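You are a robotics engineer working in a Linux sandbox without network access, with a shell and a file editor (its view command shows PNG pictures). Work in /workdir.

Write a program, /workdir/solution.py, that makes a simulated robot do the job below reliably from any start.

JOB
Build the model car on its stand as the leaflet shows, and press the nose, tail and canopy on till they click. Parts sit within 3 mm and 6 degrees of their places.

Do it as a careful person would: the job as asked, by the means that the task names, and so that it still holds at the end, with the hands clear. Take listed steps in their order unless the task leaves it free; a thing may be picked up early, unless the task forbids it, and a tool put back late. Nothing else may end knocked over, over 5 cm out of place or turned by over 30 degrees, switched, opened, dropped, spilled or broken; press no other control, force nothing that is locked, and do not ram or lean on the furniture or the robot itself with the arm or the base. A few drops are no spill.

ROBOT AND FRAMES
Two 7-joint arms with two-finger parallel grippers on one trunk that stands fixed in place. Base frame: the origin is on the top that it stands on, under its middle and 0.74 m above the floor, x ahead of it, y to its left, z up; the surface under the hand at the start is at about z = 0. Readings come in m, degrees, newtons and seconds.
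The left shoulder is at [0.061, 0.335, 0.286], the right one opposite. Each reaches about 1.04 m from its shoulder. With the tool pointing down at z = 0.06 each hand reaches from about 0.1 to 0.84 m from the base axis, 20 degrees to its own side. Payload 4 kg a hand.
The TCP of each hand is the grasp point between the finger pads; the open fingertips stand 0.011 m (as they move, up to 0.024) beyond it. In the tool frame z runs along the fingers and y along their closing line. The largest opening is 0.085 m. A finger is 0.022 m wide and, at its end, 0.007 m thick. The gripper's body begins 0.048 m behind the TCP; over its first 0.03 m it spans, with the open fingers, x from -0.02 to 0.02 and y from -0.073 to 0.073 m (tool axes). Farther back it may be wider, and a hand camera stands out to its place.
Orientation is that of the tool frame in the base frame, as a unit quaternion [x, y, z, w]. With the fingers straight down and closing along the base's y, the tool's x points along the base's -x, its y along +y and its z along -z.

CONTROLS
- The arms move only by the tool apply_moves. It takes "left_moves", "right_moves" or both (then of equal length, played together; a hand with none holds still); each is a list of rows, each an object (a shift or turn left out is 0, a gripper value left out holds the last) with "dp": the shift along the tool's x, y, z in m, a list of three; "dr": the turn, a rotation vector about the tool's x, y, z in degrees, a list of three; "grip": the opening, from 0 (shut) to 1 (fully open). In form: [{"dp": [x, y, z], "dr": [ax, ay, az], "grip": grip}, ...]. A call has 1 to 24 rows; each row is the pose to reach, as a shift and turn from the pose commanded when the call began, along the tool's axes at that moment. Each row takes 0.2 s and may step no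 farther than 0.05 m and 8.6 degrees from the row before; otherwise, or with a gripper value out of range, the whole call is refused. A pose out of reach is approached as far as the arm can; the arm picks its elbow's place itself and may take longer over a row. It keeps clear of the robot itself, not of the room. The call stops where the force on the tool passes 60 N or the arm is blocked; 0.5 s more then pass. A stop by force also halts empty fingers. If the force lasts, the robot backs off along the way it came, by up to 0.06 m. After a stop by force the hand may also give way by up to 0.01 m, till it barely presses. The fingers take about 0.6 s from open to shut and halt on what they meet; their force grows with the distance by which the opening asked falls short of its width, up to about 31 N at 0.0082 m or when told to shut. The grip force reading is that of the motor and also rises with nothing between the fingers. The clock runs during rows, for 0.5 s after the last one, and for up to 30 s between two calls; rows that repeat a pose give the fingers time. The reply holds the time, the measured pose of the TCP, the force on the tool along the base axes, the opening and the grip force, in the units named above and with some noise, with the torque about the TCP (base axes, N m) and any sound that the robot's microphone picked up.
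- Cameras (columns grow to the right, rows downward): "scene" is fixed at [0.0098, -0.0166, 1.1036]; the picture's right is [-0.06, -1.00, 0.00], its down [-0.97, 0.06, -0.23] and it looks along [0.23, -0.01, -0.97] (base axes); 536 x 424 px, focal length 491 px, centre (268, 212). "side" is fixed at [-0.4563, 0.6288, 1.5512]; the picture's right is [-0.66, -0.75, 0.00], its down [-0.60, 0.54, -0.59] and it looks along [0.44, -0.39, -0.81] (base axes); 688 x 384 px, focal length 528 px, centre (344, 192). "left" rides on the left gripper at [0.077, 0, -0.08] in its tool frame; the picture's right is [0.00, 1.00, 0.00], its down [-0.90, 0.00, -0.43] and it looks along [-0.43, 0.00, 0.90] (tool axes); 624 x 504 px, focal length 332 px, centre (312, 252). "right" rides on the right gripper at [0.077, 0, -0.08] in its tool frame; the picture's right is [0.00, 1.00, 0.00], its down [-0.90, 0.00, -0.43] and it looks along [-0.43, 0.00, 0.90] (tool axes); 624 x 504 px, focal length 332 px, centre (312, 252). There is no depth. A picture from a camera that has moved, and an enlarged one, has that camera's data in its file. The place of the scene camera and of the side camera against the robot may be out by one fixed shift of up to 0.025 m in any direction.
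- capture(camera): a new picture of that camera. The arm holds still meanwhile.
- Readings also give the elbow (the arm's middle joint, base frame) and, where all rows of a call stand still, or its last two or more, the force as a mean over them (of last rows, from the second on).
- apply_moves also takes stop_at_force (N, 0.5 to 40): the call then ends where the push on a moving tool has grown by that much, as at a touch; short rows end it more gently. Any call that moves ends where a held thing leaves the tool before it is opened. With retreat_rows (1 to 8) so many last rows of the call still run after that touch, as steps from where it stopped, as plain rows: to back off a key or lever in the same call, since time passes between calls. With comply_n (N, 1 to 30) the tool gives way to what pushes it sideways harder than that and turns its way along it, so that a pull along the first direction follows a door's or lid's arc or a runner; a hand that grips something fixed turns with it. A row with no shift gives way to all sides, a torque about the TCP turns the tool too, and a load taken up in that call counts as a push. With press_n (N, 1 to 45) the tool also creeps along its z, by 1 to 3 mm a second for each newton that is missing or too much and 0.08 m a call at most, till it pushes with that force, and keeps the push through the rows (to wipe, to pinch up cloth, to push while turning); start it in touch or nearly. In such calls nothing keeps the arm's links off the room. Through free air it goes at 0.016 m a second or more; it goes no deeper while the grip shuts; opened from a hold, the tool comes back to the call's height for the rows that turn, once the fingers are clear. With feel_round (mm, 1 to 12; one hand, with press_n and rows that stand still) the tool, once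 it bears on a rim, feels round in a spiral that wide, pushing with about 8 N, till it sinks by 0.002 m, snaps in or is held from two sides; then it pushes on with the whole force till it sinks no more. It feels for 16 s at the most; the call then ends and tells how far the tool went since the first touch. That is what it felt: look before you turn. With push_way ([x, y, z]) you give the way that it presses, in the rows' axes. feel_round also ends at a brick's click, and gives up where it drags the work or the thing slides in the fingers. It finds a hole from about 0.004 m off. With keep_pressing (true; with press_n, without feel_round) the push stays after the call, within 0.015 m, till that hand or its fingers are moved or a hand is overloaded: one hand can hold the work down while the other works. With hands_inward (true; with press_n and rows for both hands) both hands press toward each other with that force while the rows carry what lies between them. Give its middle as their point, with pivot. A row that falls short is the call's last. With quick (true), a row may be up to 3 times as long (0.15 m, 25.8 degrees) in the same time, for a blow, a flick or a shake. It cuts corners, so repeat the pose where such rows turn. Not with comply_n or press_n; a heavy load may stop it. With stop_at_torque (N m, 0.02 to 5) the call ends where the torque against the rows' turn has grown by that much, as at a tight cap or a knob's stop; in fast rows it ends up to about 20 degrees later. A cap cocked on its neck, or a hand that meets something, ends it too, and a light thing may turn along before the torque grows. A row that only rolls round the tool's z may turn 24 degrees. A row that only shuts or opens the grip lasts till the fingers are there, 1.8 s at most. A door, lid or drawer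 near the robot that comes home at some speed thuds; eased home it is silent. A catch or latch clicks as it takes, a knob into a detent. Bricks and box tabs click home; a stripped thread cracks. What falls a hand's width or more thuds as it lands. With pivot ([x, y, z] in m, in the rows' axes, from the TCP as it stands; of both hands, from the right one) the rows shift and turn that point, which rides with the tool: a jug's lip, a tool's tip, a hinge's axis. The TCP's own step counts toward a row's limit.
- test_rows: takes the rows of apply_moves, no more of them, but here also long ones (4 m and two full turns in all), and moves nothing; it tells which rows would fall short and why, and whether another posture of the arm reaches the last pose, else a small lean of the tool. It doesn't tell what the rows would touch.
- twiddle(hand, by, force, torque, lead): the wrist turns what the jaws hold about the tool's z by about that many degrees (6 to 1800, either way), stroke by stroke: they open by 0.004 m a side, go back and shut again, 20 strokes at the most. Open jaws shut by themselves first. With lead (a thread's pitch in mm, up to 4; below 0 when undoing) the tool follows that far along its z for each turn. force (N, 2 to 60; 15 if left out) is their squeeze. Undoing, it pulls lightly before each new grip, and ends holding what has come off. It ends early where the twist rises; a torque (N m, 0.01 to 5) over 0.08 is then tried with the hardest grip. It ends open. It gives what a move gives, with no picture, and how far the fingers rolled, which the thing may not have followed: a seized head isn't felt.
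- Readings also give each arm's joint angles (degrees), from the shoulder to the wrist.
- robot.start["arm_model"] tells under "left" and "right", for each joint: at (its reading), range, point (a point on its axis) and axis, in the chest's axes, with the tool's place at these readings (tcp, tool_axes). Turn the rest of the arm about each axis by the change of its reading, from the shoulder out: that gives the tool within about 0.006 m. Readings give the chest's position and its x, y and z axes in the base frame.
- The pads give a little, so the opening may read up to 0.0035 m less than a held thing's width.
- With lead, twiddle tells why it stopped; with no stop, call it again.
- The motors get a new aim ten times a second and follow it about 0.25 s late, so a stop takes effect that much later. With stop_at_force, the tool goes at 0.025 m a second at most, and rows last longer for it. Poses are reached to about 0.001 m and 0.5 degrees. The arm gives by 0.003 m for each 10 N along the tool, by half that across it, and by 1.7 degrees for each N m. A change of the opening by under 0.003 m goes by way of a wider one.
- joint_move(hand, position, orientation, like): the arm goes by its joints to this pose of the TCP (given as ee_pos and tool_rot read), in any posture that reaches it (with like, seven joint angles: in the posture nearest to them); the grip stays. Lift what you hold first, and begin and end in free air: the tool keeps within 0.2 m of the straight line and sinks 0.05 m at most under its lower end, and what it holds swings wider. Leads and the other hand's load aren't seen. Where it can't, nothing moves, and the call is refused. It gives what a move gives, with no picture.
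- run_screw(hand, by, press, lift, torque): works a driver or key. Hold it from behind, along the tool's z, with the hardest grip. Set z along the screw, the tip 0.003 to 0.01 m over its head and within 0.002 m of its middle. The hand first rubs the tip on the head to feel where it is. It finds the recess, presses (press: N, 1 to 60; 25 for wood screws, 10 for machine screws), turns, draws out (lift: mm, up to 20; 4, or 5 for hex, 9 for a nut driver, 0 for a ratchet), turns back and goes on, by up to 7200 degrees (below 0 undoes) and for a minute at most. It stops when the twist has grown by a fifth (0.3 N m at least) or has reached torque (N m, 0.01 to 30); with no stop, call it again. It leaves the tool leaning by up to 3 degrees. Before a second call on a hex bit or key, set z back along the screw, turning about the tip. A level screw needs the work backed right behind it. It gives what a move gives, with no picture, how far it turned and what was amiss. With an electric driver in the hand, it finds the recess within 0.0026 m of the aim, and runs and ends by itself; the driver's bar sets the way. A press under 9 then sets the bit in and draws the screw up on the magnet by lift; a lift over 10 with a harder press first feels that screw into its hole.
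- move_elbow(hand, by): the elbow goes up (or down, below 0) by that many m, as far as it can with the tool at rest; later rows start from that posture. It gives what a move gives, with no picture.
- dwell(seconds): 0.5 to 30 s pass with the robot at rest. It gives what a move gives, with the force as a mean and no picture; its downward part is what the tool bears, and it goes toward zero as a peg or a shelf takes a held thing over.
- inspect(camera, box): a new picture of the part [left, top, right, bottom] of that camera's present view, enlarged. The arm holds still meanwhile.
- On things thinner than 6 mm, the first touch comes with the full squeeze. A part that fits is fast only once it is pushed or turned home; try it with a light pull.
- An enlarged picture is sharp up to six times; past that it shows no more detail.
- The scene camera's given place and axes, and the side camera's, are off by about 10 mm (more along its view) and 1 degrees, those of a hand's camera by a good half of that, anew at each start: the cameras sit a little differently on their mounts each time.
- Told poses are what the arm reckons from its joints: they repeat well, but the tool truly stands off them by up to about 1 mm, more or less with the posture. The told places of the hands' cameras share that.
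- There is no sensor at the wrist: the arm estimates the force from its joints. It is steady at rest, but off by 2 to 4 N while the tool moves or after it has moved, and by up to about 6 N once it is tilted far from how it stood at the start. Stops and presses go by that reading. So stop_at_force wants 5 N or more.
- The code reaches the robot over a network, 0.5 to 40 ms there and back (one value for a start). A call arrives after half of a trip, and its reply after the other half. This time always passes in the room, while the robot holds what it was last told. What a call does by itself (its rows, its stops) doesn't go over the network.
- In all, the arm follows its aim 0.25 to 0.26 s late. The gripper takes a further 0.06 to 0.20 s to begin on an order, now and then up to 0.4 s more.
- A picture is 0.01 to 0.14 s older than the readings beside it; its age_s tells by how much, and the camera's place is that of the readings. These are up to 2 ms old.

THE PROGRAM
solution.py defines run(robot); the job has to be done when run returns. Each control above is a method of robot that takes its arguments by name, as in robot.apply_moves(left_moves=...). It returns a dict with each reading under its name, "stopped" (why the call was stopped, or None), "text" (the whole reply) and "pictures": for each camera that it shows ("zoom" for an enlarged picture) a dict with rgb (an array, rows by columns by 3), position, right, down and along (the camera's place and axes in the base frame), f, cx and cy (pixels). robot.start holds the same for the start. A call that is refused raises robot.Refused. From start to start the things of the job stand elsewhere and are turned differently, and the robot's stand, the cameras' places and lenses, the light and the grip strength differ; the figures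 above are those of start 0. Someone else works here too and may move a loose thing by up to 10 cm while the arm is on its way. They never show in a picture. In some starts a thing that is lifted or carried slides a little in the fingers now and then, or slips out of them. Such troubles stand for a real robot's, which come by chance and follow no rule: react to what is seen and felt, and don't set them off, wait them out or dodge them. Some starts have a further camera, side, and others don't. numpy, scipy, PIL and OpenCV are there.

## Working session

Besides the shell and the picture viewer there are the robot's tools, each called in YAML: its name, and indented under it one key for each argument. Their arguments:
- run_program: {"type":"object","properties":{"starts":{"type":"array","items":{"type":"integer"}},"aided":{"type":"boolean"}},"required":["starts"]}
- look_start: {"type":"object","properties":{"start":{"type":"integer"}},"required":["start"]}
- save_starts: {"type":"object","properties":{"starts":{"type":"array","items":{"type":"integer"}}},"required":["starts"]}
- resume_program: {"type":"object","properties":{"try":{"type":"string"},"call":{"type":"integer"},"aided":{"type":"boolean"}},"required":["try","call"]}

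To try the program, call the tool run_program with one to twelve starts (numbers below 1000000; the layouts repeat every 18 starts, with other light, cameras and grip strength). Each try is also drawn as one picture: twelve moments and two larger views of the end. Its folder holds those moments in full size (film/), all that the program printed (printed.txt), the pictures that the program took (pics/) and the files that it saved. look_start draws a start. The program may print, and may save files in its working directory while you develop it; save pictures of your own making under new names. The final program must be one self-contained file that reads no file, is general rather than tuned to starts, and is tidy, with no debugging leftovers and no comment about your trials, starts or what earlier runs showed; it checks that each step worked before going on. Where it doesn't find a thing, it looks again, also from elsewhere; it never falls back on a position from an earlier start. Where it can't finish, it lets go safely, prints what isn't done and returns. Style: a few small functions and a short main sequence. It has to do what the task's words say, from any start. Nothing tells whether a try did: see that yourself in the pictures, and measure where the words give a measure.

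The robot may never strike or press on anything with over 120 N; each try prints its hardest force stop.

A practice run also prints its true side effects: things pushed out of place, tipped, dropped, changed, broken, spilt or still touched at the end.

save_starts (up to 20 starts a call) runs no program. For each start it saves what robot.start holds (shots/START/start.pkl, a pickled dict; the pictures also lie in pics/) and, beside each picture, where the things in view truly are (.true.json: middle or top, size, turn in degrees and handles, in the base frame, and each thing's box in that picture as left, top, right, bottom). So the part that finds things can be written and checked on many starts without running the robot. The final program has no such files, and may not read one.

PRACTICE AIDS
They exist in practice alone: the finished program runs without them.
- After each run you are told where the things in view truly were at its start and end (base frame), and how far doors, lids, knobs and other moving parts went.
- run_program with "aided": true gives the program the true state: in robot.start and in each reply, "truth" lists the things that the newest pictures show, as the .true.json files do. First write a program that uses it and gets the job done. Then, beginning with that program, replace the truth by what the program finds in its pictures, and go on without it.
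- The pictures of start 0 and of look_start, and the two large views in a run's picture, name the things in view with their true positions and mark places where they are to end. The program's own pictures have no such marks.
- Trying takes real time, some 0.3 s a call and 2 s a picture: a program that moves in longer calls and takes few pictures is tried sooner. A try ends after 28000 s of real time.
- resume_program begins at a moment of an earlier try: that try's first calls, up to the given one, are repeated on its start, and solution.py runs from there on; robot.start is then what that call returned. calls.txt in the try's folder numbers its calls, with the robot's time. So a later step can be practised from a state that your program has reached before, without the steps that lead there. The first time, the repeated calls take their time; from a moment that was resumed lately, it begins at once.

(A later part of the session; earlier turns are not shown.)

```bash
cd /workdir && cat src/4_* src/5_*
```

```text
# ---------------------------------------------------------------- finding the stand and the parts

DOUBTFUL, LIKELY, SURE = 0.25, 0.45, 0.55


def colours_at(view, points):
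    pixels = view.project(points).astype(np.float32).reshape(len(points), -1, 2)
    return cv2.remap(view.rgb, pixels, None, cv2.INTER_LINEAR, borderMode=cv2.BORDER_REPLICATE).reshape(points.shape)


def board_colour(view, car):
    """The colour of the board on both sides of the stand, whatever parts lie about on it."""
    points = np.array([(x * side, y, 12) for x in range(130, 260, 4) for y in range(-90, 120, 4) for side in SIDES])
    colours = np.log(colours_at(view, apply(car, points * MM)) + 1.0)
    return np.exp(np.median(colours - colours[:, 1:2], axis=0) + np.median(colours[:, 1])) - 1


def find_stand(view):
    """The bare chassis on its stand, maybe end for end, from their edges in a plan of the table; gives a score and the body."""
    ground = np.moveaxis(np.mgrid[0:0.62:0.003, -0.42:0.42:0.003, 0.034:1][..., 0], 0, 2) + view.eye * Y
    plan = cv2.GaussianBlur(np.sqrt(np.float32(colours_at(view, ground))), (0, 0), 0.8)
    field = ((np.gradient(plan, axis=0) + 1j * np.gradient(plan, axis=1)) ** 2).sum(2)
    field = np.complex64(field / (abs(field) + 0.03))[..., None].view(np.float32)
    (points, ways), matches = assembly(0).outline(Z, 2000), []
    for turned in (turn(Z, yaw) for yaw in range(-180, 0, 2)):
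        pattern = np.zeros((101, 101, 1), np.complex64)
        pattern[(*np.int32(apply(turned, points)[:, :2].T / 0.003 + 50.5), 0)] = (apply(turned, ways) @ (1j, -1, 0)) ** 2
        _, score, _, (column, row) = cv2.minMaxLoc(cv2.matchTemplate(field, pattern.view(np.float32), cv2.TM_CCORR))
        matches.append((score, Body(assembly(0), pose(ground[row + 50, column + 50] * (1, 1, 0)) @ turned)))
    return best(slide(view, body, 0.02, count=600) for _, body in leading(matches, 10))


def front_first(view, car):
    """Turns the car's frame toward the orange FRONT mark on the stand."""
    mark = np.array(list(product(range(75, 118), range(-60, -51), [28]))) * MM
    return max((car, car @ turn(Z, 180)),
               key=lambda turned: np.percentile(colours_at(view, apply(turned, mark)) @ (1.0, 0, -1), 90))


class Bench:
    """The board, the car with so many of the leaflet's steps done, and the loose parts, all as last seen."""

    def __init__(self, car):
        self.board, self.car, self.done, self.loose = car, car, 0, []

    @property
    def built(self):
        return Body(assembly(self.done), self.car)

    def wanted(self, colour):
        """The kinds of part of this colour that are still to be mounted."""
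        return list(dict.fromkeys(step.part for step in LEAFLET[self.done:] if step.part.colour == colour))

    def missing(self, part, score=SURE):
        """Whether more of this kind are still to be mounted than have been seen that clearly."""
        found = sum(body.shape is part and body.score > score for body in self.loose)
        return found < sum(step.part is part for step in LEAFLET[self.done:])

    def in_place(self, body, step, distance=5 * MM, degrees=20):
        """Whether the body is that near to the step's place, as seen from above."""
        wanted = Body(step.part, self.car @ step.place)
        return (body and body.shape is step.part and norm((body.centre - wanted.centre)[:2]) < distance
                and angle_between(body.pose, wanted.pose @ step.part.twins).min() < degrees)

    def ground(self, points):
        """The height of the table, the board or the stand under the points."""
        under = [(abs(apply(inv(place), points) - shape.centre) < shape.half)[:, :2].all(1)
                 for shape, place in ((STAND, self.car), (BOARD, self.board))]
        return np.select(under, [28 * MM, 12 * MM], 0)

    def gap(self, points):
        return (points[:, 2] - self.ground(points)).min()

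    def raised_by_car(self, point, radius):
        """How high over the stand the car would bear a thing that lay on it there."""
        cloud = self.built.cloud
        return cloud[norm((cloud - point)[:, :2], axis=1) < radius, 2].max(initial=28 * MM) - 28 * MM


def resting(part, up, yaw):
    return Body(part, turn(Z, yaw) @ frame((0, 0, 0), up, np.roll(up, 1) * (1, 1, 0.9)).T)


def lying_guesses(view, bench, part, up, spot, leans):
    """The ways for a part to lie this side up, flat or over an edge, with its coloured middle seen toward the spot."""
    around = compass(24)
    uphill = bench.ground(spot + part.radius * around) @ around
    raised = bench.raised_by_car(spot, part.radius / 3)
    yaws = range(0, 180 if part.reversible and abs(up[2]) > 0.99 else 360, 6 if part.radius > 0.04 else 10)
    for yaw, lean in product(yaws, leans if norm(uphill) > MM else [0]):
        body = resting(part, up, yaw).moved(turn(unit(np.cross(uphill, Z)), lean))
        middle = apply(body.pose, part.coloured.centre)
        height = spot[2] - bench.gap(body.corners + spot - middle) + 0.8 * raised
        yield body.moved(pose(view.on_level(view.project(spot), height) - middle))


def colour_share(view, body):
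    """How well the body's outline and the patch of its colour agree, from 0 to 1."""
    inside, coloured = view.mask([Body(body.shape.coloured, body.pose)]), view.colours[body.shape.colour]
    near = cv2.dilate(np.uint8(inside), None, iterations=round(5 * MM * view.scale(body.centre))) > 0
    glare = view.colours['beige'] & ~coloured
    agreeing = np.count_nonzero(inside & coloured) + 0.5 * np.count_nonzero(inside & glare)
    return agreeing / (np.count_nonzero(inside | near & coloured) + 1)


def settle(view, bench, body):
    """Fits a body that lies on the ground or on the car, flat if the picture allows; gives a score and the body."""
    free_support, free = refine(view, body, bench.loose)
    up = max(body.shape.rests, key=lambda rest: free.pose[2, :3] @ rest) @ free.pose[:3, :3].T
    flat = free.moved(turn(unit(np.cross(up, Z)), np.degrees(np.arccos(min(up[2], 1))), free.centre))
    for _ in range(2):
        sight = flat.centre - view.eye
        flat = flat.moved(pose(-sight / sight[2] * bench.gap(flat.cloud)))
    sunk = bench.ground(free.cloud).min() - free.cloud[:, 2].min()
    afloat = bench.gap(free.cloud) - 0.07 * (bench.ground(free.centre[None])[0] > 0.02)
    doubt = 0.12 + 0.03 * max(sunk, afloat, 0) / MM
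    score, body = best([refine(view, flat, bench.loose, slack=ON_THE_FLAT), (free_support - doubt, free)])
    return max(score + 0.02 * body.pose[2, 2], 0) * np.sqrt(colour_share(view, body)), body


def likeliest(view, scored):
    """Of scored poses of one part, that which explains the most edges, such as those of the holes in its underside."""
    def merit(score, body):
        cells = np.rint(view.edges(body, (), 5000)[1] / (1.5 * MM * view.scale(body.centre)))
        return score * len(np.unique(cells, axis=0)) ** 0.3

    score, body = max(scored, key=lambda entry: merit(*entry))
    return score, replace(body, score=score)


def identify(view, bench, parts, spot, reach, anyhow=False):
    """Which of the parts lies near the spot, on one of its sides or else anyhow; gives a score and the body."""
    likely, all_ways = [], Rotation.create_group('I').apply(unit(np.array([0.2, 0.1, 1])))
    for part, up in ((part, up) for part in parts for up in [*part.rests, *all_ways[:60 * anyhow]]):
        guesses = lying_guesses(view, bench, part, up, spot, [0] if anyhow else [0, 10, 20])
        slid = leading((slide(view, guess, reach, count=120, colour=part.colour) for guess in guesses), 8)
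        likely += leading(((score * colour_share(view, body), body) for score, body in slid), 3)
    score, body = best(settle(view, bench, body) for _, body in leading(likely, 40 if anyhow else 8))
    if DOUBTFUL < score < 0.75:
        leaned = [body.moved(turn(axis, 11, body.centre)) for axis in compass(6)]
        score, body = best([(score, body), *(settle(view, bench, slide(view, guess, 0.004)[1]) for guess in leaned)])
    alike = [Body(part, body.pose @ pose(body.shape.core.centre - part.core.centre))
             for part in parts if np.allclose(part.core.half, body.shape.core.half, atol=2 * MM)]
    return likeliest(view, [(score, body)] + [settle(view, bench, other.reversed(axis)) for other in alike for axis in (0 * X, X, Y, Z)])


def patches(view, colour, known):
    """The middles and lengths of the picture's patches of a colour, apart from the known bodies; nearest first."""
    hidden = cv2.dilate(np.uint8(view.mask([*known, *view.blockers])), None, iterations=3) > 0
    mask = cv2.blur(np.float32(view.colours[colour] & ~hidden), (9, 9)) > 0.4
    _, _, boxes, middles = cv2.connectedComponentsWithStats(np.uint8(mask))
    found = []
    for (_, _, width, height, area), spot in zip(boxes[1:], view.on_level(middles[1:], 0.025)):
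        scale = view.scale(spot)
        if (60 if colour == 'amber' else 300) < area / (scale * MM) ** 2 < 20000:
            found.append((spot, max(width, height) / scale))
    return sorted(found, key=lambda patch: norm(patch[0] - view.eye))
# ---------------------------------------------------------------- the arms

WRIST = 0.31
FULLY_OPEN = 0.085
BACK_OFF = pose(-0.07 * Z)


def downward(position, heading):
    """The tool pointing straight down, with its camera on the side given in degrees about z."""
    return pose(position) @ turn(Z, heading) @ turn(X, 180)


def raised(tools, height):
    tools = np.array(tools)
    tools[..., 2, 3] = np.maximum(tools[..., 2, 3], height)
    return tools


class Linkage:
    """An arm's joints, to tell which poses it can take."""

    def __init__(self, model, chest):
        self.zero, self.limits = np.radians(model['at']), np.add(model['range'], np.outer((0, 0, 0, 0, 5, 5, 10), SIDES))
        self.pivots, self.axes = np.add(model['point'], chest), unit(np.array(model['axis']))
        self.zero_tool = frame(np.add(model['tcp'], chest), np.array(model['tool_axes'][2]), model['tool_axes'][0])

    def forward(self, angles):
        """For rows of joint angles (rad): the tool's poses, and the joints' places and axes."""
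        chain, places, axes = np.tile(np.eye(4), (len(angles), 1, 1)), [], []
        for pivot, axis, change in zip(self.pivots, self.axes, (angles - self.zero).T):
            places.append(chain[:, :3, :3] @ pivot + chain[:, :3, 3])
            axes.append(chain[:, :3, :3] @ axis)
            link = np.tile(np.eye(4), (len(angles), 1, 1))
            link[:, :3, :3] = Rotation.from_rotvec(np.outer(change, axis)).as_matrix()
            link[:, :3, 3] = pivot - link[:, :3, :3] @ pivot
            chain = chain @ link
        return chain @ self.zero_tool, np.stack(places, 1), np.stack(axes, 1)

    def postures(self, tools):
        """Elbow-up joint angles for tool poses, and the degrees left till a limit or the robot itself is met."""
        tools = np.reshape(tools, (-1, 4, 4))
        wrists = tools[:, :3, 3] - WRIST * tools[:, :3, 2]
        angles = np.tile(np.radians([0, 25, 0, 90, 0, 60, 0]), (len(tools), 1))
        angles[:, 0] = np.arctan2(*(wrists - self.pivots[0]).T[1::-1]) * self.axes[0, 2]
        for round_ in range(16):
            reached, places, axes = self.forward(angles)
            wrist = reached[:, :3, 3] - WRIST * reached[:, :3, 2]
            turns = np.radians(rotation_vector(tools @ inv(reached)))
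            if round_ == 0:
                angles[:, 6] = (turns * axes[:, 6]).sum(1)
                continue
            error = np.hstack([wrists - wrist, 0.3 * turns])
            effect = np.concatenate([np.cross(axes, wrist[:, None] - places), 0.3 * axes], 2)
            effect[:, 2] = 0
            step = (effect @ np.linalg.solve(effect.swapaxes(1, 2) @ effect + 1e-4 * np.eye(6), error[..., None]))[..., 0]
            angles += step / np.maximum(1, 2 * np.abs(step).max(1, keepdims=True))
        angles = (np.degrees(angles) + 180) % 360 - 180
        spare = np.minimum(angles - self.limits[:, 0], self.limits[:, 1] - angles).min(1)
        spans = np.linspace(wrists, (wrists + self.pivots[0]) / 2, 8)[..., :2]
        room = 300 * np.minimum(norm(spans, axis=-1) - 0.08, norm(spans - self.pivots[0, :2] * (1, -1), axis=-1) - 0.13)
        spare = np.min([spare, angles[:, 3] - 20, room[0], np.maximum(room.min(0), 3)], axis=0)
        return angles, np.where(norm(error, axis=1) < 0.002, spare, -90)


class Arm:
    """One arm with its gripper and camera.

    Its offsets bring the told places of its tool and camera into line with each other and with the other arm's,
    and its mount corrects how the camera sits. What it holds is a body in the tool's frame. It travels above
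    the skyline and left of the wall. Its troubles are the goals at which something went wrong.
    """

    def __init__(self, robot, name, sounds):
        self.robot, self.name, self.reply, self.sounds = robot, name, robot.start, sounds
        self.side = 1 if name == 'left' else -1
        self.linkage = Linkage(robot.start['arm_model'][name], robot.start['chest position'])
        self.tool_offset, self.camera_offset, self.mount, self.board_colour = np.zeros(3), np.zeros(3), np.eye(4), None
        self.held, self.held_width, self.skyline, self.wall, self.troubles = None, 0, 0.1, -np.inf, []
        self.aim = self.goal = self.start_tool = self.tool

    def reading(self, what):
        return np.array(self.reply[f'{self.name}_{what}'])

    @property
    def tool(self):
        return pose(self.reading('ee_pos') + self.tool_offset, Rotation.from_quat(self.reading('tool_rot')).as_matrix())

    @property
    def opening(self):
        return float(self.reading('width'))

    @property
    def grasp(self):
        return Grasp(inv(self.held.pose), self.held_width)

    def shift_readings(self, shift):
        self.tool_offset, self.aim = self.tool_offset + shift, pose(shift) @ self.aim

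    def strain(self, tools):
        """How awkward it is to take each pose, and to back off and rise from it; endless where that can't be done."""
        tools = np.reshape(tools, (-1, 4, 4))
        costs, fair = np.full(len(tools), np.inf), tools[:, 2, 2] < -0.3
        if fair.any():
            low = np.array([tools[fair], tools[fair] @ BACK_OFF])
            spare = self.linkage.postures([low, raised(low, 0.17)])[1].reshape(4, -1).min(0)
            costs[fair] = np.where(spare > 2, 30 / spare, np.inf)
        for trouble in self.troubles:
            costs += (norm((tools - trouble)[:, :2, 3], axis=1) < 0.08) * (1 + 5 * (angle_between(trouble, tools) < 20))
        return costs + 6 * (1 + tools[:, 2, 2]) + 40 * np.maximum(-self.side * tools[:, 1, 3] - 0.1, 0)

    def call(self, control, **arguments):
        """Runs one of the robot's controls and notes what was heard; gives the reply."""
        try:
            reply = control(**arguments)
        except self.robot.Refused as refusal:
            log('  refused', refusal)
            raise OutOfReach(f'the {self.name} arm refused: {refusal}') from refusal
        self.sounds += [line for line in reply['text'].splitlines() if line.startswith('heard')]
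        return reply

    def follow(self, path, opening=None, **options):
        """Moves through the poses, a row each; gives why it stopped early, if it did."""
        grip = {} if opening is None else {'grip': float(np.clip(opening / FULLY_OPEN, 0, 1))}
        for first in range(0, len(path), 24):
            steps = inv(self.aim) @ np.array(path[first:first + 24])
            rows = [{'dp': step[:3, 3].tolist(), 'dr': rotation_vector(step).tolist(), **grip} for step in steps]
            self.reply = self.call(self.robot.apply_moves, **{f'{self.name}_moves': rows}, **options)
            if stopped := self.arrive(self.aim @ steps[-1]):
                return stopped
        return None

    def arrive(self, aim):
        """Takes note of where a move ended and whether the part is still held; gives why it fell short, if it did."""
        stopped = self.reply['stopped'] or ('out of reach' if 'out of reach' in self.reply['text'] else None)
        self.aim = self.tool if stopped else aim
        if self.name == 'right' and self.reading('elbow')[1] < -0.5: log('  wide', self.reading('elbow'), self.tool[:3, 3], self.tool[:3, 2], self.reading('joint angles'))
        if stopped: log('  stopped', self.name, stopped[:150], self.reading('force'), self.tool[:3, 3])
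        if self.held and ('left the tool' in (stopped or '') or self.opening < min(self.held_width - 4 * MM, 4 * MM)):
            name, self.held = self.held.shape.name, None
            raise Setback(f'the {name} slipped out of the fingers')
        return stopped

    def glide(self, waypoints, opening=None, pace=1.0):
        """Moves through free air along the waypoints, easing in and out, and comes to rest."""
        poses = np.array([self.aim, *waypoints])
        steps = inv(poses[:-1]) @ poses[1:]
        rows = np.maximum(norm(steps[:, :3, 3], axis=1) / 0.045, norm(rotation_vector(steps), axis=1) / 8) / pace
        marks = np.concatenate([[0], np.cumsum(rows + 1e-6)])
        speeds = np.array([0.4] + [1] * int(marks[-1] + 0.95) + [0.5, 0.15, 0])
        places = np.interp(np.cumsum(speeds) / speeds.sum() * marks[-1], marks, np.arange(len(marks)))
        legs = np.minimum(places.astype(int), len(steps) - 1)
        stopped = self.follow([between(poses[k], poses[k + 1], at - k) for k, at in zip(legs, places)], opening)
        if stopped or norm((self.tool - self.aim)[:3, 3]) > 5 * MM or angle_between(self.tool, self.aim) > 3:
            log('  short', self.name, (self.tool - self.aim)[:3, 3] / MM, self.reading('joint angles'), self.reading('force'))
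            self.aim = self.tool
            raise Setback(stopped) if self.reply['stopped'] else OutOfReach(f'the {self.name} arm fell short')
        self.aim = between(self.aim, self.tool, 0.4)

    def creep(self, goal, force, speed=0.01):
        """Moves slowly to the goal, or till it meets that force; gives how far from the goal it ended."""
        rows = max(norm((goal - self.aim)[:3, 3]) / (0.2 * speed), angle_between(goal, self.aim) / 3)
        self.follow([between(self.aim, goal, share) for share in np.linspace(0, 1, int(rows) + 2)[1:]], stop_at_force=force)
        return norm((goal - self.tool)[:3, 3])

    def aloft(self, tools, spare=0.0):
        """The poses, raised till the hand and what it holds are that far above the skyline."""
        lowest = (np.array(tools)[..., 2, :3] @ self.held.corners.T).min(-1) if self.held else -0.05
        return raised(tools, self.skyline + spare - np.minimum(lowest, -0.03))

    def travel(self, goal, opening=None):
        """Goes up, across and down to the goal: by rows, or by the joints to untangle the arm or keep its elbow off the wall."""
        self.goal, (start, end) = goal, self.aloft([self.aim, goal])
        first, last = self.linkage.postures([start, end])[0]
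        across, joints, _ = self.linkage.forward(np.radians(np.linspace(first, last, 12)))
        log('  elbow', self.name, self.reading('elbow'), joints[0, 3])
        across[:, 2, 3] = np.linspace(start[2, 3], end[2, 3], 12)
        across[:, 0, 3] = np.minimum(across[:, 0, 3], max(start[0, 3], end[0, 3], 0.35))
        ways = [lambda: self.glide([start, *self.aloft(across[1:-1]), end, goal], opening), lambda: self.swing(goal, last, opening)]
        tangled, elbows = np.abs(first - self.reading('joint angles')).max() > 100, joints[:, 3, 1]
        if tangled or elbows[-1] < min(self.wall + 0.23, elbows[0] - 0.02):
            ways.reverse()
        try:
            ways[0]()
        except OutOfReach:
            ways[1]()

    def swing(self, goal, angles, opening):
        """Goes to the goal from above, taking on the posture nearest to these joint angles."""
        log('  swing', angles, self.reading('joint angles'))
        start, end = self.aloft([self.aim, goal], 0.05)
        with suppress(OutOfReach):
            self.glide([start])
        self.reply = self.call(self.robot.joint_move, hand=self.name, position=(end[:3, 3] - self.tool_offset).tolist(),
                               orientation=Rotation.from_matrix(end[:3, :3]).as_quat().tolist(), like=angles.tolist())
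        if stopped := self.arrive(end):
            raise Setback(stopped)
        self.glide([goal], opening)

    def take(self, body, grasp):
        """Moves the open fingers round the body and shuts them on it."""
        tool = body.pose @ grasp.tool
        self.glide([tool @ pose(-0.055 * Z)], grasp.width + SPREAD, pace=0.4)
        if self.creep(tool, 10, speed=0.025) > 3 * MM:
            log('  short', (inv(tool) @ self.tool)[:3, 3] / MM, self.reading('joint angles'), self.reading('force'))
            raise Setback(f'something is in the way of the {body.shape.name}')
        self.follow([self.aim] * 2, 0)
        log('  gripped', self.opening, grasp.width, self.reading('finger_force'), self.reading('force'), (inv(self.tool) @ tool)[:3, 3] / MM)
        if abs(self.opening - grasp.width) > 4 * MM:
            self.let_go(max(self.opening, grasp.width) + SPREAD)
            raise Setback(f'the {body.shape.name} was not caught')
        self.held, self.held_width = body.moved(inv(self.tool)), max(self.opening, grasp.width)

    def let_go(self, opening):
        """Opens the fingers that far and backs off."""
        self.held = None
        self.follow([self.aim] * 2, opening)
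        self.glide([self.aim @ BACK_OFF], pace=0.3)

    def touch(self, tool):
        """Comes down with shut fingers till they touch something, which they should at this pose."""
        self.travel(pose(0.05 * Z) @ tool, 0)
        self.creep(pose(0.02 * Z) @ tool, 7, speed=0.025)
        self.creep(pose(-MM * Z) @ tool, 7)

    def lift_off(self):
        """Rises from what the fingers have been pressing."""
        self.aim = self.tool
        self.follow([pose(rise * Z) @ self.aim for rise in (0.005, 0.015, 0.025, 0.025, 0.025)])
        self.aim = self.tool

    def look(self, points=None, border=0.0):
        """A picture from the hand, enlarged to these points and a border (m) round them."""
        setting = self.camera_offset, self.mount, [hand_at(self.tool, self.opening)], self.board_colour
        if points is None:
            return View(self.call(self.robot.capture, camera=self.name)['pictures'][self.name], *setting)
        whole = View(self.robot.start['pictures'][self.name])
        whole.pose = self.tool @ inv(self.start_tool) @ whole.told @ self.mount
        pixels = np.clip(whole.project(points), 0, whole.size)
        needed = np.ptp(pixels, axis=0) + 2 * border * whole.scale(points.mean(0))
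        size = whole.size * np.clip((needed / whole.size).max(), 1 / 6, 0.98)
        corner = np.clip((pixels.min(0) + pixels.max(0) - size) / 2, 0, whole.size - size)
        reply = self.call(self.robot.inspect, camera=self.name, box=[round(value) for value in (*corner, *(corner + size))])
        return View(reply['pictures']['zoom'], *setting)
```

```bash
cd /workdir && cat src/6_* src/7_*
```

```text
# ---------------------------------------------------------------- looking

def levelled(car):
    return frame((*car[:2, 3], 0), Z, car[:3, 0])


def match_chassis(view, car):
    guesses = [pose(Z * z * MM) @ car @ turn(Z, yaw) for z in range(-28, 29, 4) for yaw in (-4, -2, 0, 2, 4)]
    return match(view, [Body(CHASSIS, guess) for guess in guesses], 0.025, tries=5, count=1000)


def scattered(body, reach, yaws):
    """Guesses at a body that may stand that far off, and be turned."""
    shifts = np.arange(-reach, reach + MM, 0.03)
    return [body.moved(pose((x, y, 0)) @ turn(Z, yaw, body.centre)) for x, y, yaw in product(shifts, shifts, yaws)]


def overlook(arm, point):
    """A picture from high over a point of the table."""
    arm.travel(downward((*point[:2], 0.36), 0) @ turn(Y, 12), FULLY_OPEN)
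    return arm.look()


def find_car(arm):
    """Looks for the chassis from high up and then closely, from one place after another; gives the car's pose."""
    for aside in (0, 0.25, -0.15):
        _, rough = find_stand(overlook(arm, (0.32, aside * arm.side)))
        above = downward((*rough.centre[:2], 0.25), 0)
        if arm.strain(above)[0] < np.inf:
            arm.travel(above)
            view = arm.look(rough.corners, 0.07)
            score, chassis = match_chassis(view, rough.pose)
            log('find car', _, score, view=view, bodies=[chassis])
            if score > LIKELY:
                return levelled(front_first(view, chassis.pose))
    raise Setback('the chassis is not to be seen')


def common_shift(readings):
    """From pairs of the tool's and its camera's poses: the level shift of the tool that keeps the camera fixed on it."""
    effects = np.vstack([np.column_stack([X, Y, tool[:3, :3]]) for tool, _ in readings])
    gaps = np.hstack([(camera - tool)[:3, 3] for tool, camera in readings])
    return np.linalg.lstsq(effects, gaps, rcond=None)[0][:3] * (1, 1, 0)


def calibrate(arm):
    """Looks at the chassis from several sides to learn how the camera sits on the hand; gives the car's pose."""
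    car, overview, sights = find_car(arm), arm.look(), []
    readings = [(arm.tool, overview.told)]
    for heading, aside in ((0, 0.07), (0, -0.07), (-45, 0), (70, 0.05), (130, 0)):
        arm.travel(downward((*car[:2, 3], 0.16), -heading * arm.side) @ pose(Y * aside))
        view = arm.look(Body(STAND, car).corners, 0.02)
        readings.append((arm.tool, view.told))
        score, chassis = match_chassis(view, car)
        log('chassis', score, view=view, bodies=[chassis])
        if score > 0.5:
            sights.append((view.told, inv(view.pose) @ chassis.pose))
    if len(sights) < 4:
        raise Setback('the chassis is not seen clearly')

    def unpack(values):
        return twist(values[:6]), pose((*values[6:8], 0)) @ car @ turn(Z, values[8])

    def misses(values):
        mount, placed = unpack(values)
        return np.ravel([apply(told @ mount @ seen - placed, box(0.05, 0.03, (0.04, 0.06))) for told, seen in sights])

    solved = least_squares(misses, np.zeros(9), loss='soft_l1', f_scale=0.2 * MM)
    log('calibrated', arm.name, solved.x[:3] / MM, np.degrees(solved.x[3:6]), solved.x[6:], solved.fun.std() / MM)
    if solved.fun.std() > 0.4 * MM:
        raise Setback('the views of the chassis do not agree')
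    arm.shift_readings(common_shift(readings))
    arm.board_colour, (arm.mount, car) = board_colour(overview, car), unpack(solved.x)
    return car


def survey(arm, bench, point, width, lost=None):
    """Looks down on the table round a point and notes the parts that lie there; a lost one may lie anyhow, even on the car."""
    def near(spot):
        return abs(spot[1] - point[1]) < width and 0.04 < spot[0] < bench.board[0, 3] + 0.22

    arm.travel(downward((*point[:2], 0.36), 0) @ turn(Y, 12), FULLY_OPEN)
    view = arm.look()
    bench.loose = [body for body in bench.loose if body.score > SURE or not near(body.centre)]
    log('survey', point, lost and lost.name, view=view)
    for colour in [lost.colour] if lost else PALETTE:
        parts, tried = [lost] if lost else bench.wanted(colour), []
        alike = [Body(step.part.coloured, bench.car @ step.place) for step in LEAFLET[:bench.done] if step.part.colour == colour]
        while any(map(bench.missing, parts)):
            spots = [(spot, size) for spot, size in patches(view, colour, bench.loose + (alike if lost else [bench.built]))
                     if near(spot) and all(norm(spot - other) > 0.008 for other in tried)]
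            if not spots:
                break
            spot, size = spots[0]
            tried.append(spot)
            reach = 0.008 + (0.3 if lost else 0.15) * size
            close = arm.look(spot[None], 0.06 + reach)
            score, body = identify(close, bench, parts, spot, reach, anyhow=bool(lost))
            log('found', body.shape.name, score, body.centre, body.pose[2, :3], view=close, bodies=[body])
            if score > LIKELY:
                bench.loose.append(body)


def see_loose(arm, bench, body):
    """Looks closely at a loose part and notes how it lies; gives it if that is much as was thought."""
    bench.loose.remove(body)
    view, part = arm.look(body.corners, 0.015), body.shape
    score, seen = best(settle(view, bench, guess) for guess in (body, slide(view, body, 0.008)[1]))
    afresh = identify(view, bench, bench.wanted(part.colour), apply(body.pose, part.coloured.centre), 0.008)
    score, seen = likeliest(view, [(1.03 * score, seen), afresh])
    seen.pose = min(seen.pose @ seen.shape.twins, key=lambda twin: angle_between(twin, body.pose))
    log('before pick', score, (seen.centre - body.centre) / MM, rotation_vector(inv(body.pose) @ seen.pose), view=view, bodies=[seen])
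    shift, angle = norm(seen.centre - body.centre), angle_between(seen.pose, body.pose)
    if score < (DOUBTFUL if shift < 3 * MM and angle < 5 else LIKELY):
        raise Setback(f'the {part.name} is no longer there')
    bench.loose.append(seen)
    if seen.shape is not part or shift > 8 * MM or angle > 25:
        raise Setback(f'the {part.name} lies otherwise')
    return seen


def see_held(arm, trust=0.0):
    """Finds how the part sits in the fingers, between which it may have slid and turned. Trust favours how it last sat."""
    body, tool = arm.held.moved(arm.tool), arm.tool
    view, pads = arm.look(body.corners, 0.012), apply(tool, 0.015 * Z)
    unmoved_score, unmoved = refine(view, body, reaches=FINE[2:], slack=UNMOVED)
    shown = len(view.edges(body, (), 600)[0])
    for widest, enough in (((0, 6, 0), 0.65), ((24, 90, 18), 0.45)):
        turns = [turn(axis, angle, pads) for axis, most in zip(tool[:3, :3].T, widest) if most for angle in range(-most, most + 1, 6)]
        guesses = [body.moved(pose(depth * MM * tool[:3, 2]) @ turned) for turned in turns for depth in (-4, 0, 4, 8)]
        guesses = [guess for guess in guesses if len(view.edges(guess, (), 600)[0]) >= 0.6 * shown]
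        score, seen = best([refine(view, body, reaches=FINE), match(view, guesses, 0.01, tries=3 + len(turns) // 4)])
        if trust and score < unmoved_score + trust:
            seen = unmoved
        if body.shape is PANEL:
            score, seen = likeliest(view, [(1.03 * score, seen)] + [refine(view, seen.reversed(axis)) for axis in (X, Y, Z)])
        log('held', score, (seen.centre - body.centre) @ tool[:3, :3] / MM, rotation_vector(seen.pose @ inv(body.pose)) @ tool[:3, :3], view=view, bodies=[seen])
        if score > enough:
            arm.held = seen.moved(inv(tool))
            return
    raise Setback(f'the {body.shape.name} is not to be seen in the fingers')


def confirm_car(arm, bench, seen):
    """Looks from higher up whether the car really stands where it was seen, and notes its place if it has been moved."""
    here = arm.aim
    arm.travel(downward((*bench.car[:2, 3], 0.25), 0))
    view, held = arm.look(), [arm.held.moved(arm.tool)] if arm.held else []
    fits = [match(view, guesses, reach, held, 8, slack=UPRIGHT, count=3000)[1]
            for guesses, reach in (([seen], 0.003), (scattered(seen, 0.09, range(-30, 31, 3)), 0.018))]
    score, found = best((support(view, body, held, 4500, 0.8 * MM), body) for body in fits)
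    log('car far', score, (found.centre - seen.centre) / MM, rotation_vector(found.pose @ inv(seen.pose)), view=view, bodies=[found, *held])
    if score < 0.5:
        raise Setback('the car is not to be seen')
    if norm(found.centre - seen.centre) > 3 * MM:
        bench.car = levelled(found.pose)
        raise Setback('the stand has been moved')
    arm.travel(here)


def see_car(arm, bench, part):
    """The car's pose as the arm sees it from where it is, past that part."""
    built, options = bench.built, {'slack': UPRIGHT, 'count': 3000}
    view = arm.look(built.corners)
    moved_score, moved = match(view, [built], 0.006, [part], **options)
    _, seen = best([refine(view, built, [part], FINE, **options), (moved_score - 0.08, moved)])
    log('car', _, support(view, seen, [part], 4500, 0.8 * MM), (seen.centre - built.centre) / MM, rotation_vector(seen.pose @ inv(built.pose)), view=view, bodies=[seen, part])
    if support(view, seen, [part], 4500, 0.8 * MM) < 0.65:
        confirm_car(arm, bench, seen)
    bench.car = levelled(seen.pose)
    return seen.pose


def see_mounted(arm, bench, step):
    """Whether the part looks fully down in its place, and the part as seen near there (None if it is not)."""
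    arm.follow([arm.aim] * 2, FULLY_OPEN)
    car = see_car(arm, bench, Body(step.part, bench.car @ step.place))
    body, built = Body(step.part, car @ step.place), [Body(bench.built.shape, car)]
    view = arm.look(body.corners, 0.015)
    down_score, down = best([refine(view, body, built, FINE, slack=SEATED), match(view, [body], 0.004, built, slack=SEATED)])
    guesses = [body.moved(pose(height * MM * Z) @ turn(axis, 12, body.centre))
               for height in np.arange(3, step.guided + 10, 4) for axis in (0 * X, X, -X, Y, -Y)]
    free_score, free = match(view, guesses, 0.006, built)
    score, seen = best([(down_score, down), (free_score - 0.1, free)])
    log('mounted', step.part.name, down_score, (down.centre - body.centre) / MM, rotation_vector(inv(body.pose) @ down.pose), free_score, (free.centre - body.centre) / MM, view=view, bodies=[seen] + built)
    coloured = view.colours[step.part.colour][view.mask([Body(step.part.coloured, seen.pose)])]
    return seen is down, seen if score > 0.42 and coloured.sum() > 0.3 * len(coloured) else None
# ---------------------------------------------------------------- choosing grasps and places

SPREAD = 8 * MM
RELEASE = 4 * MM
TO_WALL = 0.645
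ROBOT_FEET = np.array([(x + 0.055 * np.cos(a), y + 0.055 * np.sin(a), z)
                       for x, y in ((0.01, 0), (0.061, 0.335), (0.061, -0.335))
                       for a in np.arange(0, 6.28, 0.15) for z in np.arange(0, 0.4, 0.01)])


def cheapest(options, extra_cost, enough=12):
    """Of entries (cost, *option), an option that costs least with its extra cost, which is worked out only as needed."""
    least, chosen = np.inf, None
    for cost, *option in sorted(options, key=lambda entry: entry[0]):
        if cost >= least or not enough:
            break
        total = cost + extra_cost(*option)
        enough -= bool(total < np.inf)
        if total < least:
            least, chosen = total, option
    return chosen


def tightness(gap):
    return 3 * MM / gap if gap > MM else np.inf


class Room:
    """The room that there is for a hand between the things on the bench, apart from one."""

    def __init__(self, bench, apart_from=None):
        clouds = [body.cloud for body in (Body(CHOCKS, bench.board), bench.built, *bench.loose) if body is not apart_from]
        self.bench, self.points = bench, np.vstack([ROBOT_FEET, apply(bench.board, BOARD.ridges[0, ::3]), *clouds])

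    def gap(self, tool, opening):
        """How far the hand keeps from the things, the ground, the leaflet, and the walls behind it and to the right."""
        hand = hand_at(tool, opening), Body(WRIST_AND_CAMERA, tool)
        corners = np.vstack([body.corners for body in hand])
        ahead, aside, up = (corners - self.bench.board[:3, 3]).T
        outer = np.minimum(np.where(up < 0.28, np.where(abs(aside) < 0.27, 0.2, 0.25) + up / 2, 0.43) - ahead, TO_WALL - 0.035 + aside).min()
        gap = min(outer, self.bench.gap(corners))
        return gap if gap < 0 else min(gap, *(body.clearance(self.points) for body in hand))

    def holding_cost(self, tool, width):
        """How tight it is to come to this pose with open fingers and to shut them there, or the other way round."""
        cost = 0
        for back, opening in ((0, width), (0, width + SPREAD), (0.025, width + SPREAD), (0.06, FULLY_OPEN)):
            if cost < np.inf:
                cost = max(cost, tightness(self.gap(tool @ pose(-back * Z), opening)))
        return cost

    def release_height(self, tool, width, most):
        """How far above this pose, at which a part sits in its place, there is room to let go; endless if over most (mm)."""
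        heights = np.arange(0, most + 0.1, 0.5) * MM if tool[2, 2] < -0.8 else ()
        first = bisect_left(heights, True, key=lambda height: all(
            self.gap(pose(height * Z) @ tool, opening) > 0.6 * MM for opening in (width + RELEASE, width)))
        return heights[first] if first < len(heights) else np.inf

    def free_spots(self, radius):
        """Points on the ground near the car with that much room round them, each with a cost."""
        spots = np.array(list(product(np.arange(-0.06, 0.15, 0.03), np.arange(-0.45, 0.46, 0.03), [0]))) + self.bench.board[:3, 3]
        spots[:, 2] = self.bench.ground(spots)
        spare = KDTree(self.points[:, :2]).query(spots[:, :2])[0] - radius
        return [(0.1 / room + 5 * abs(spot[1]), spot) for room, spot in zip(spare, spots) if room > 0.005]


class Picks:
    """The ways for the arms to pick up one of these loose parts, each as (cost, arm, body, grasp)."""

    def __init__(self, bench, arms, bodies, askew=False):
        self.bench, self.arms, self.part = bench, arms, bodies[0].shape
        grasps = self.part.skewed_grasps if askew else self.part.grasps
        self.rooms, self.costs, self.ways = {body: Room(bench, body) for body in bodies}, {}, []
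        for arm, body in product(arms, bodies):
            strains = arm.strain(body.pose @ [grasp.tool for grasp in grasps])
            self.ways += [(strain + grasp.cost, arm, body, grasp) for strain, grasp in zip(strains, grasps) if strain < np.inf]

    def cost(self, _, body, grasp):
        if (body, grasp) not in self.costs:
            self.costs[body, grasp] = self.rooms[body].holding_cost(body.pose @ grasp.tool, grasp.width)
        return self.costs[body, grasp]

    def to_mount(self, step):
        """The best pick after which the same hand can mount the part."""
        options = []
        for arm, twin in product(self.arms, self.part.twins):
            ways, place = [way for way in self.ways if way[1] is arm], self.bench.car @ step.place @ twin
            strains = arm.strain([place @ grasp.tool for *_, grasp in ways]) if ways else []
            options += [(cost + strain + 6 * np.arccos(-0.999 * pick[2].tool[2, 2]), *pick, place) for (cost, *pick), strain in zip(ways, strains)]

        def extra_cost(arm, body, grasp, place):
            cost = self.cost(arm, body, grasp)
            return cost + (cost < np.inf and 400 * self.rooms[body].release_height(place @ grasp.tool, grasp.width, step.guided - 1.5))

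        chosen = cheapest(options, extra_cost)
        return chosen and chosen[:3]

    def to_stand_up(self):
        """The best pick after which the same hand can set the part down upright."""
        return cheapest([way for way in self.ways if stands_it_up(self.part, way[3])], self.cost)

    def to_hand_over(self):
        """The best pick after which the other hand can take the part from above, followed by that second grasp."""
        seconds = [grasp for grasp in self.part.grasps if stands_it_up(self.part, grasp)]
        firm = [way for way in self.ways if way[3].cost < 9]
        options = [(cost + second.cost + 8 * (1 + second.tool[2, 2]), *pick, second)
                   for (cost, *pick), second in product(firm, seconds) if -0.75 < pick[2].tool[:3, 2] @ second.tool[:3, 2] < 0.3]

        def extra_cost(arm, body, grasp, second):
            cost = self.cost(arm, body, grasp)
            cost += cost < np.inf and 2 * tightness(gap_between_hands(grasp, second) - MM)
            return cost + (cost < np.inf and plan_meeting(self.bench, arm, self.arms[arm.side > 0], grasp, second)[0])

        return cheapest(options, extra_cost)

    def to_shift(self):
        """The best pick of any kind."""
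        return cheapest(self.ways, self.cost)


@cache
def stands_it_up(part, grasp):
    lowest = min(body.corners[:, 2].min() for body in (hand_at(grasp.tool, grasp.width + SPREAD), Body(WRIST_AND_CAMERA, grasp.tool)))
    return grasp.tool[2, 2] < -0.45 and lowest > part.corners[:, 2].min() + 2 * MM


def gap_between_hands(first, second):
    """How far two open hands keep from each other when they have these grasps on one part."""
    hands = [(hand_at(grasp.tool, grasp.width + SPREAD), hand_at(grasp.tool, grasp.width), Body(WRIST_AND_CAMERA, grasp.tool))
             for grasp in (first, second)]
    return min(one.clearance(apply(other.pose, other.shape.ridges[0, ::2]))
               for ones, others in (hands, hands[::-1]) for one, other in product(ones, others))


def plan_meeting(bench, giver, taker, first, second):
    """The cost of the best place left of the car for passing a part from one grasp to the other, and the giver's pose there."""
    towards, back = first.tool[:3, 2], second.tool[:3, 2]
    middle = frame((first.tool + second.tool)[:3, 3] / 2, -towards - back, towards - back)
    parts = np.array([pose((x, bench.car[1, 3] + aside, 0.15)) @ turn(Z, yaw - 90 * giver.side) @ inv(middle)
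                      for x, aside, yaw in product(bench.board[0, 3] + np.array([0.03, 0.09]), (0.18, 0.24), (-25, 0, 25))])
    costs = giver.strain(parts @ first.tool) + taker.strain(parts @ second.tool)
    return costs.min(), parts[costs.argmin()] @ first.tool


def plan_drag(bench, arms, body):
    """An arm, its pose with the shut fingertips on top of a part, and a shift after which the part can be picked up."""
    room, cloud = Room(bench), body.cloud
    top = cloud[(cloud[:, 2] - 2 * norm((cloud - body.centre)[:, :2], axis=1)).argmax()]
    touches = np.array([downward(top, heading) @ turn(Y, lean) @ pose(-fingertip(0) * Z)
                        for heading in range(0, 360, 30) for lean in (0, 30)])
    shifts = [length * way for length in (0.03, 0.06, 0.1) for way in compass(12)]
    for shift in sorted(shifts, key=lambda shift: 0.2 * norm(shift) - body.moved(pose(shift)).clearance(room.points, 0.03)):
        path = [pose(share * shift) for share in (0, 0.1, 0.25, 0.5, 0.75, 1)]
        gaps = [min(bench.gap(apply(at, cloud)), body.moved(at).clearance(room.points)) for at in path]
        if min(gaps) > min(gaps[0], 0) - MM and Picks(bench, arms, [body.moved(path[-1])]).to_shift():
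            options = [(strain, arm, touch) for arm in arms
                       for strain, touch in zip(arm.strain(touches) + arm.strain(path[-1] @ touches), touches)]
            if chosen := cheapest(options, lambda _, touch: tightness(min(room.gap(at @ touch, 0) for at in path))):
                return *chosen, shift
    return None


def plan_mount(bench, arm, step):
    """Which way round the held part goes into its place in the car's frame, and at what height to let go of it."""
    room, places = Room(bench), step.place @ step.part.twins

    def height(place):
        return room.release_height(bench.car @ place @ arm.grasp.tool, arm.held_width, step.guided)

    chosen = cheapest(zip(arm.strain(bench.car @ places @ arm.grasp.tool), places), lambda place: 400 * height(place))
    return chosen and (chosen[0], height(chosen[0]))


def plan_set_down(bench, arms, arm):
    """Where the held part can be set down: upright if that can be done, and so that the next pick gets it further."""
    room, part, options = Room(bench), arm.held.shape, []
    spots = room.free_spots(part.radius)
    later = np.minimum(arm.strain([downward(spot, 0) for _, spot in spots]), 15)
    spots = leading(((-cost - strain - 5 * norm(spot - arm.tool[:3, 3]), spot) for (cost, spot), strain in zip(spots, later)), 100)
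    for up, yaw, (merit, spot) in product(part.rests, range(0, 360, 30), spots[:16] + spots[16::8]):
        body = resting(part, up, yaw)
        options.append((50 * (1 - up[2]) - merit, body.moved(pose(spot - (*body.centre[:2], body.corners[:, 2].min())))))
    strains = arm.strain([body.pose for _, body in options] @ arm.grasp.tool)
    options = [(cost + strain, body) for (cost, body), strain in zip(options, strains)]

    def holding_cost(body):
        return room.holding_cost(pose(MM * Z) @ body.pose @ arm.grasp.tool, arm.held_width)

    def leads_on(body):
        picks = Picks(bench, arms, [body])
        return picks.to_mount(LEAFLET[bench.done]) if body.pose[2, 2] > 0.9 else picks.to_stand_up() or picks.to_hand_over()

    roomy = (body for cost, body in sorted(options, key=lambda entry: entry[0]) if cost + holding_cost(body) < np.inf)
    chosen = list(islice(filter(leads_on, islice(roomy, 0, 90, 3)), 1))
    chosen = chosen or cheapest(options, lambda body: min(holding_cost(body), 200), 500)
    if not chosen:
        raise Setback(f'there is nowhere to set the {part.name} down')
    return chosen[0]
```

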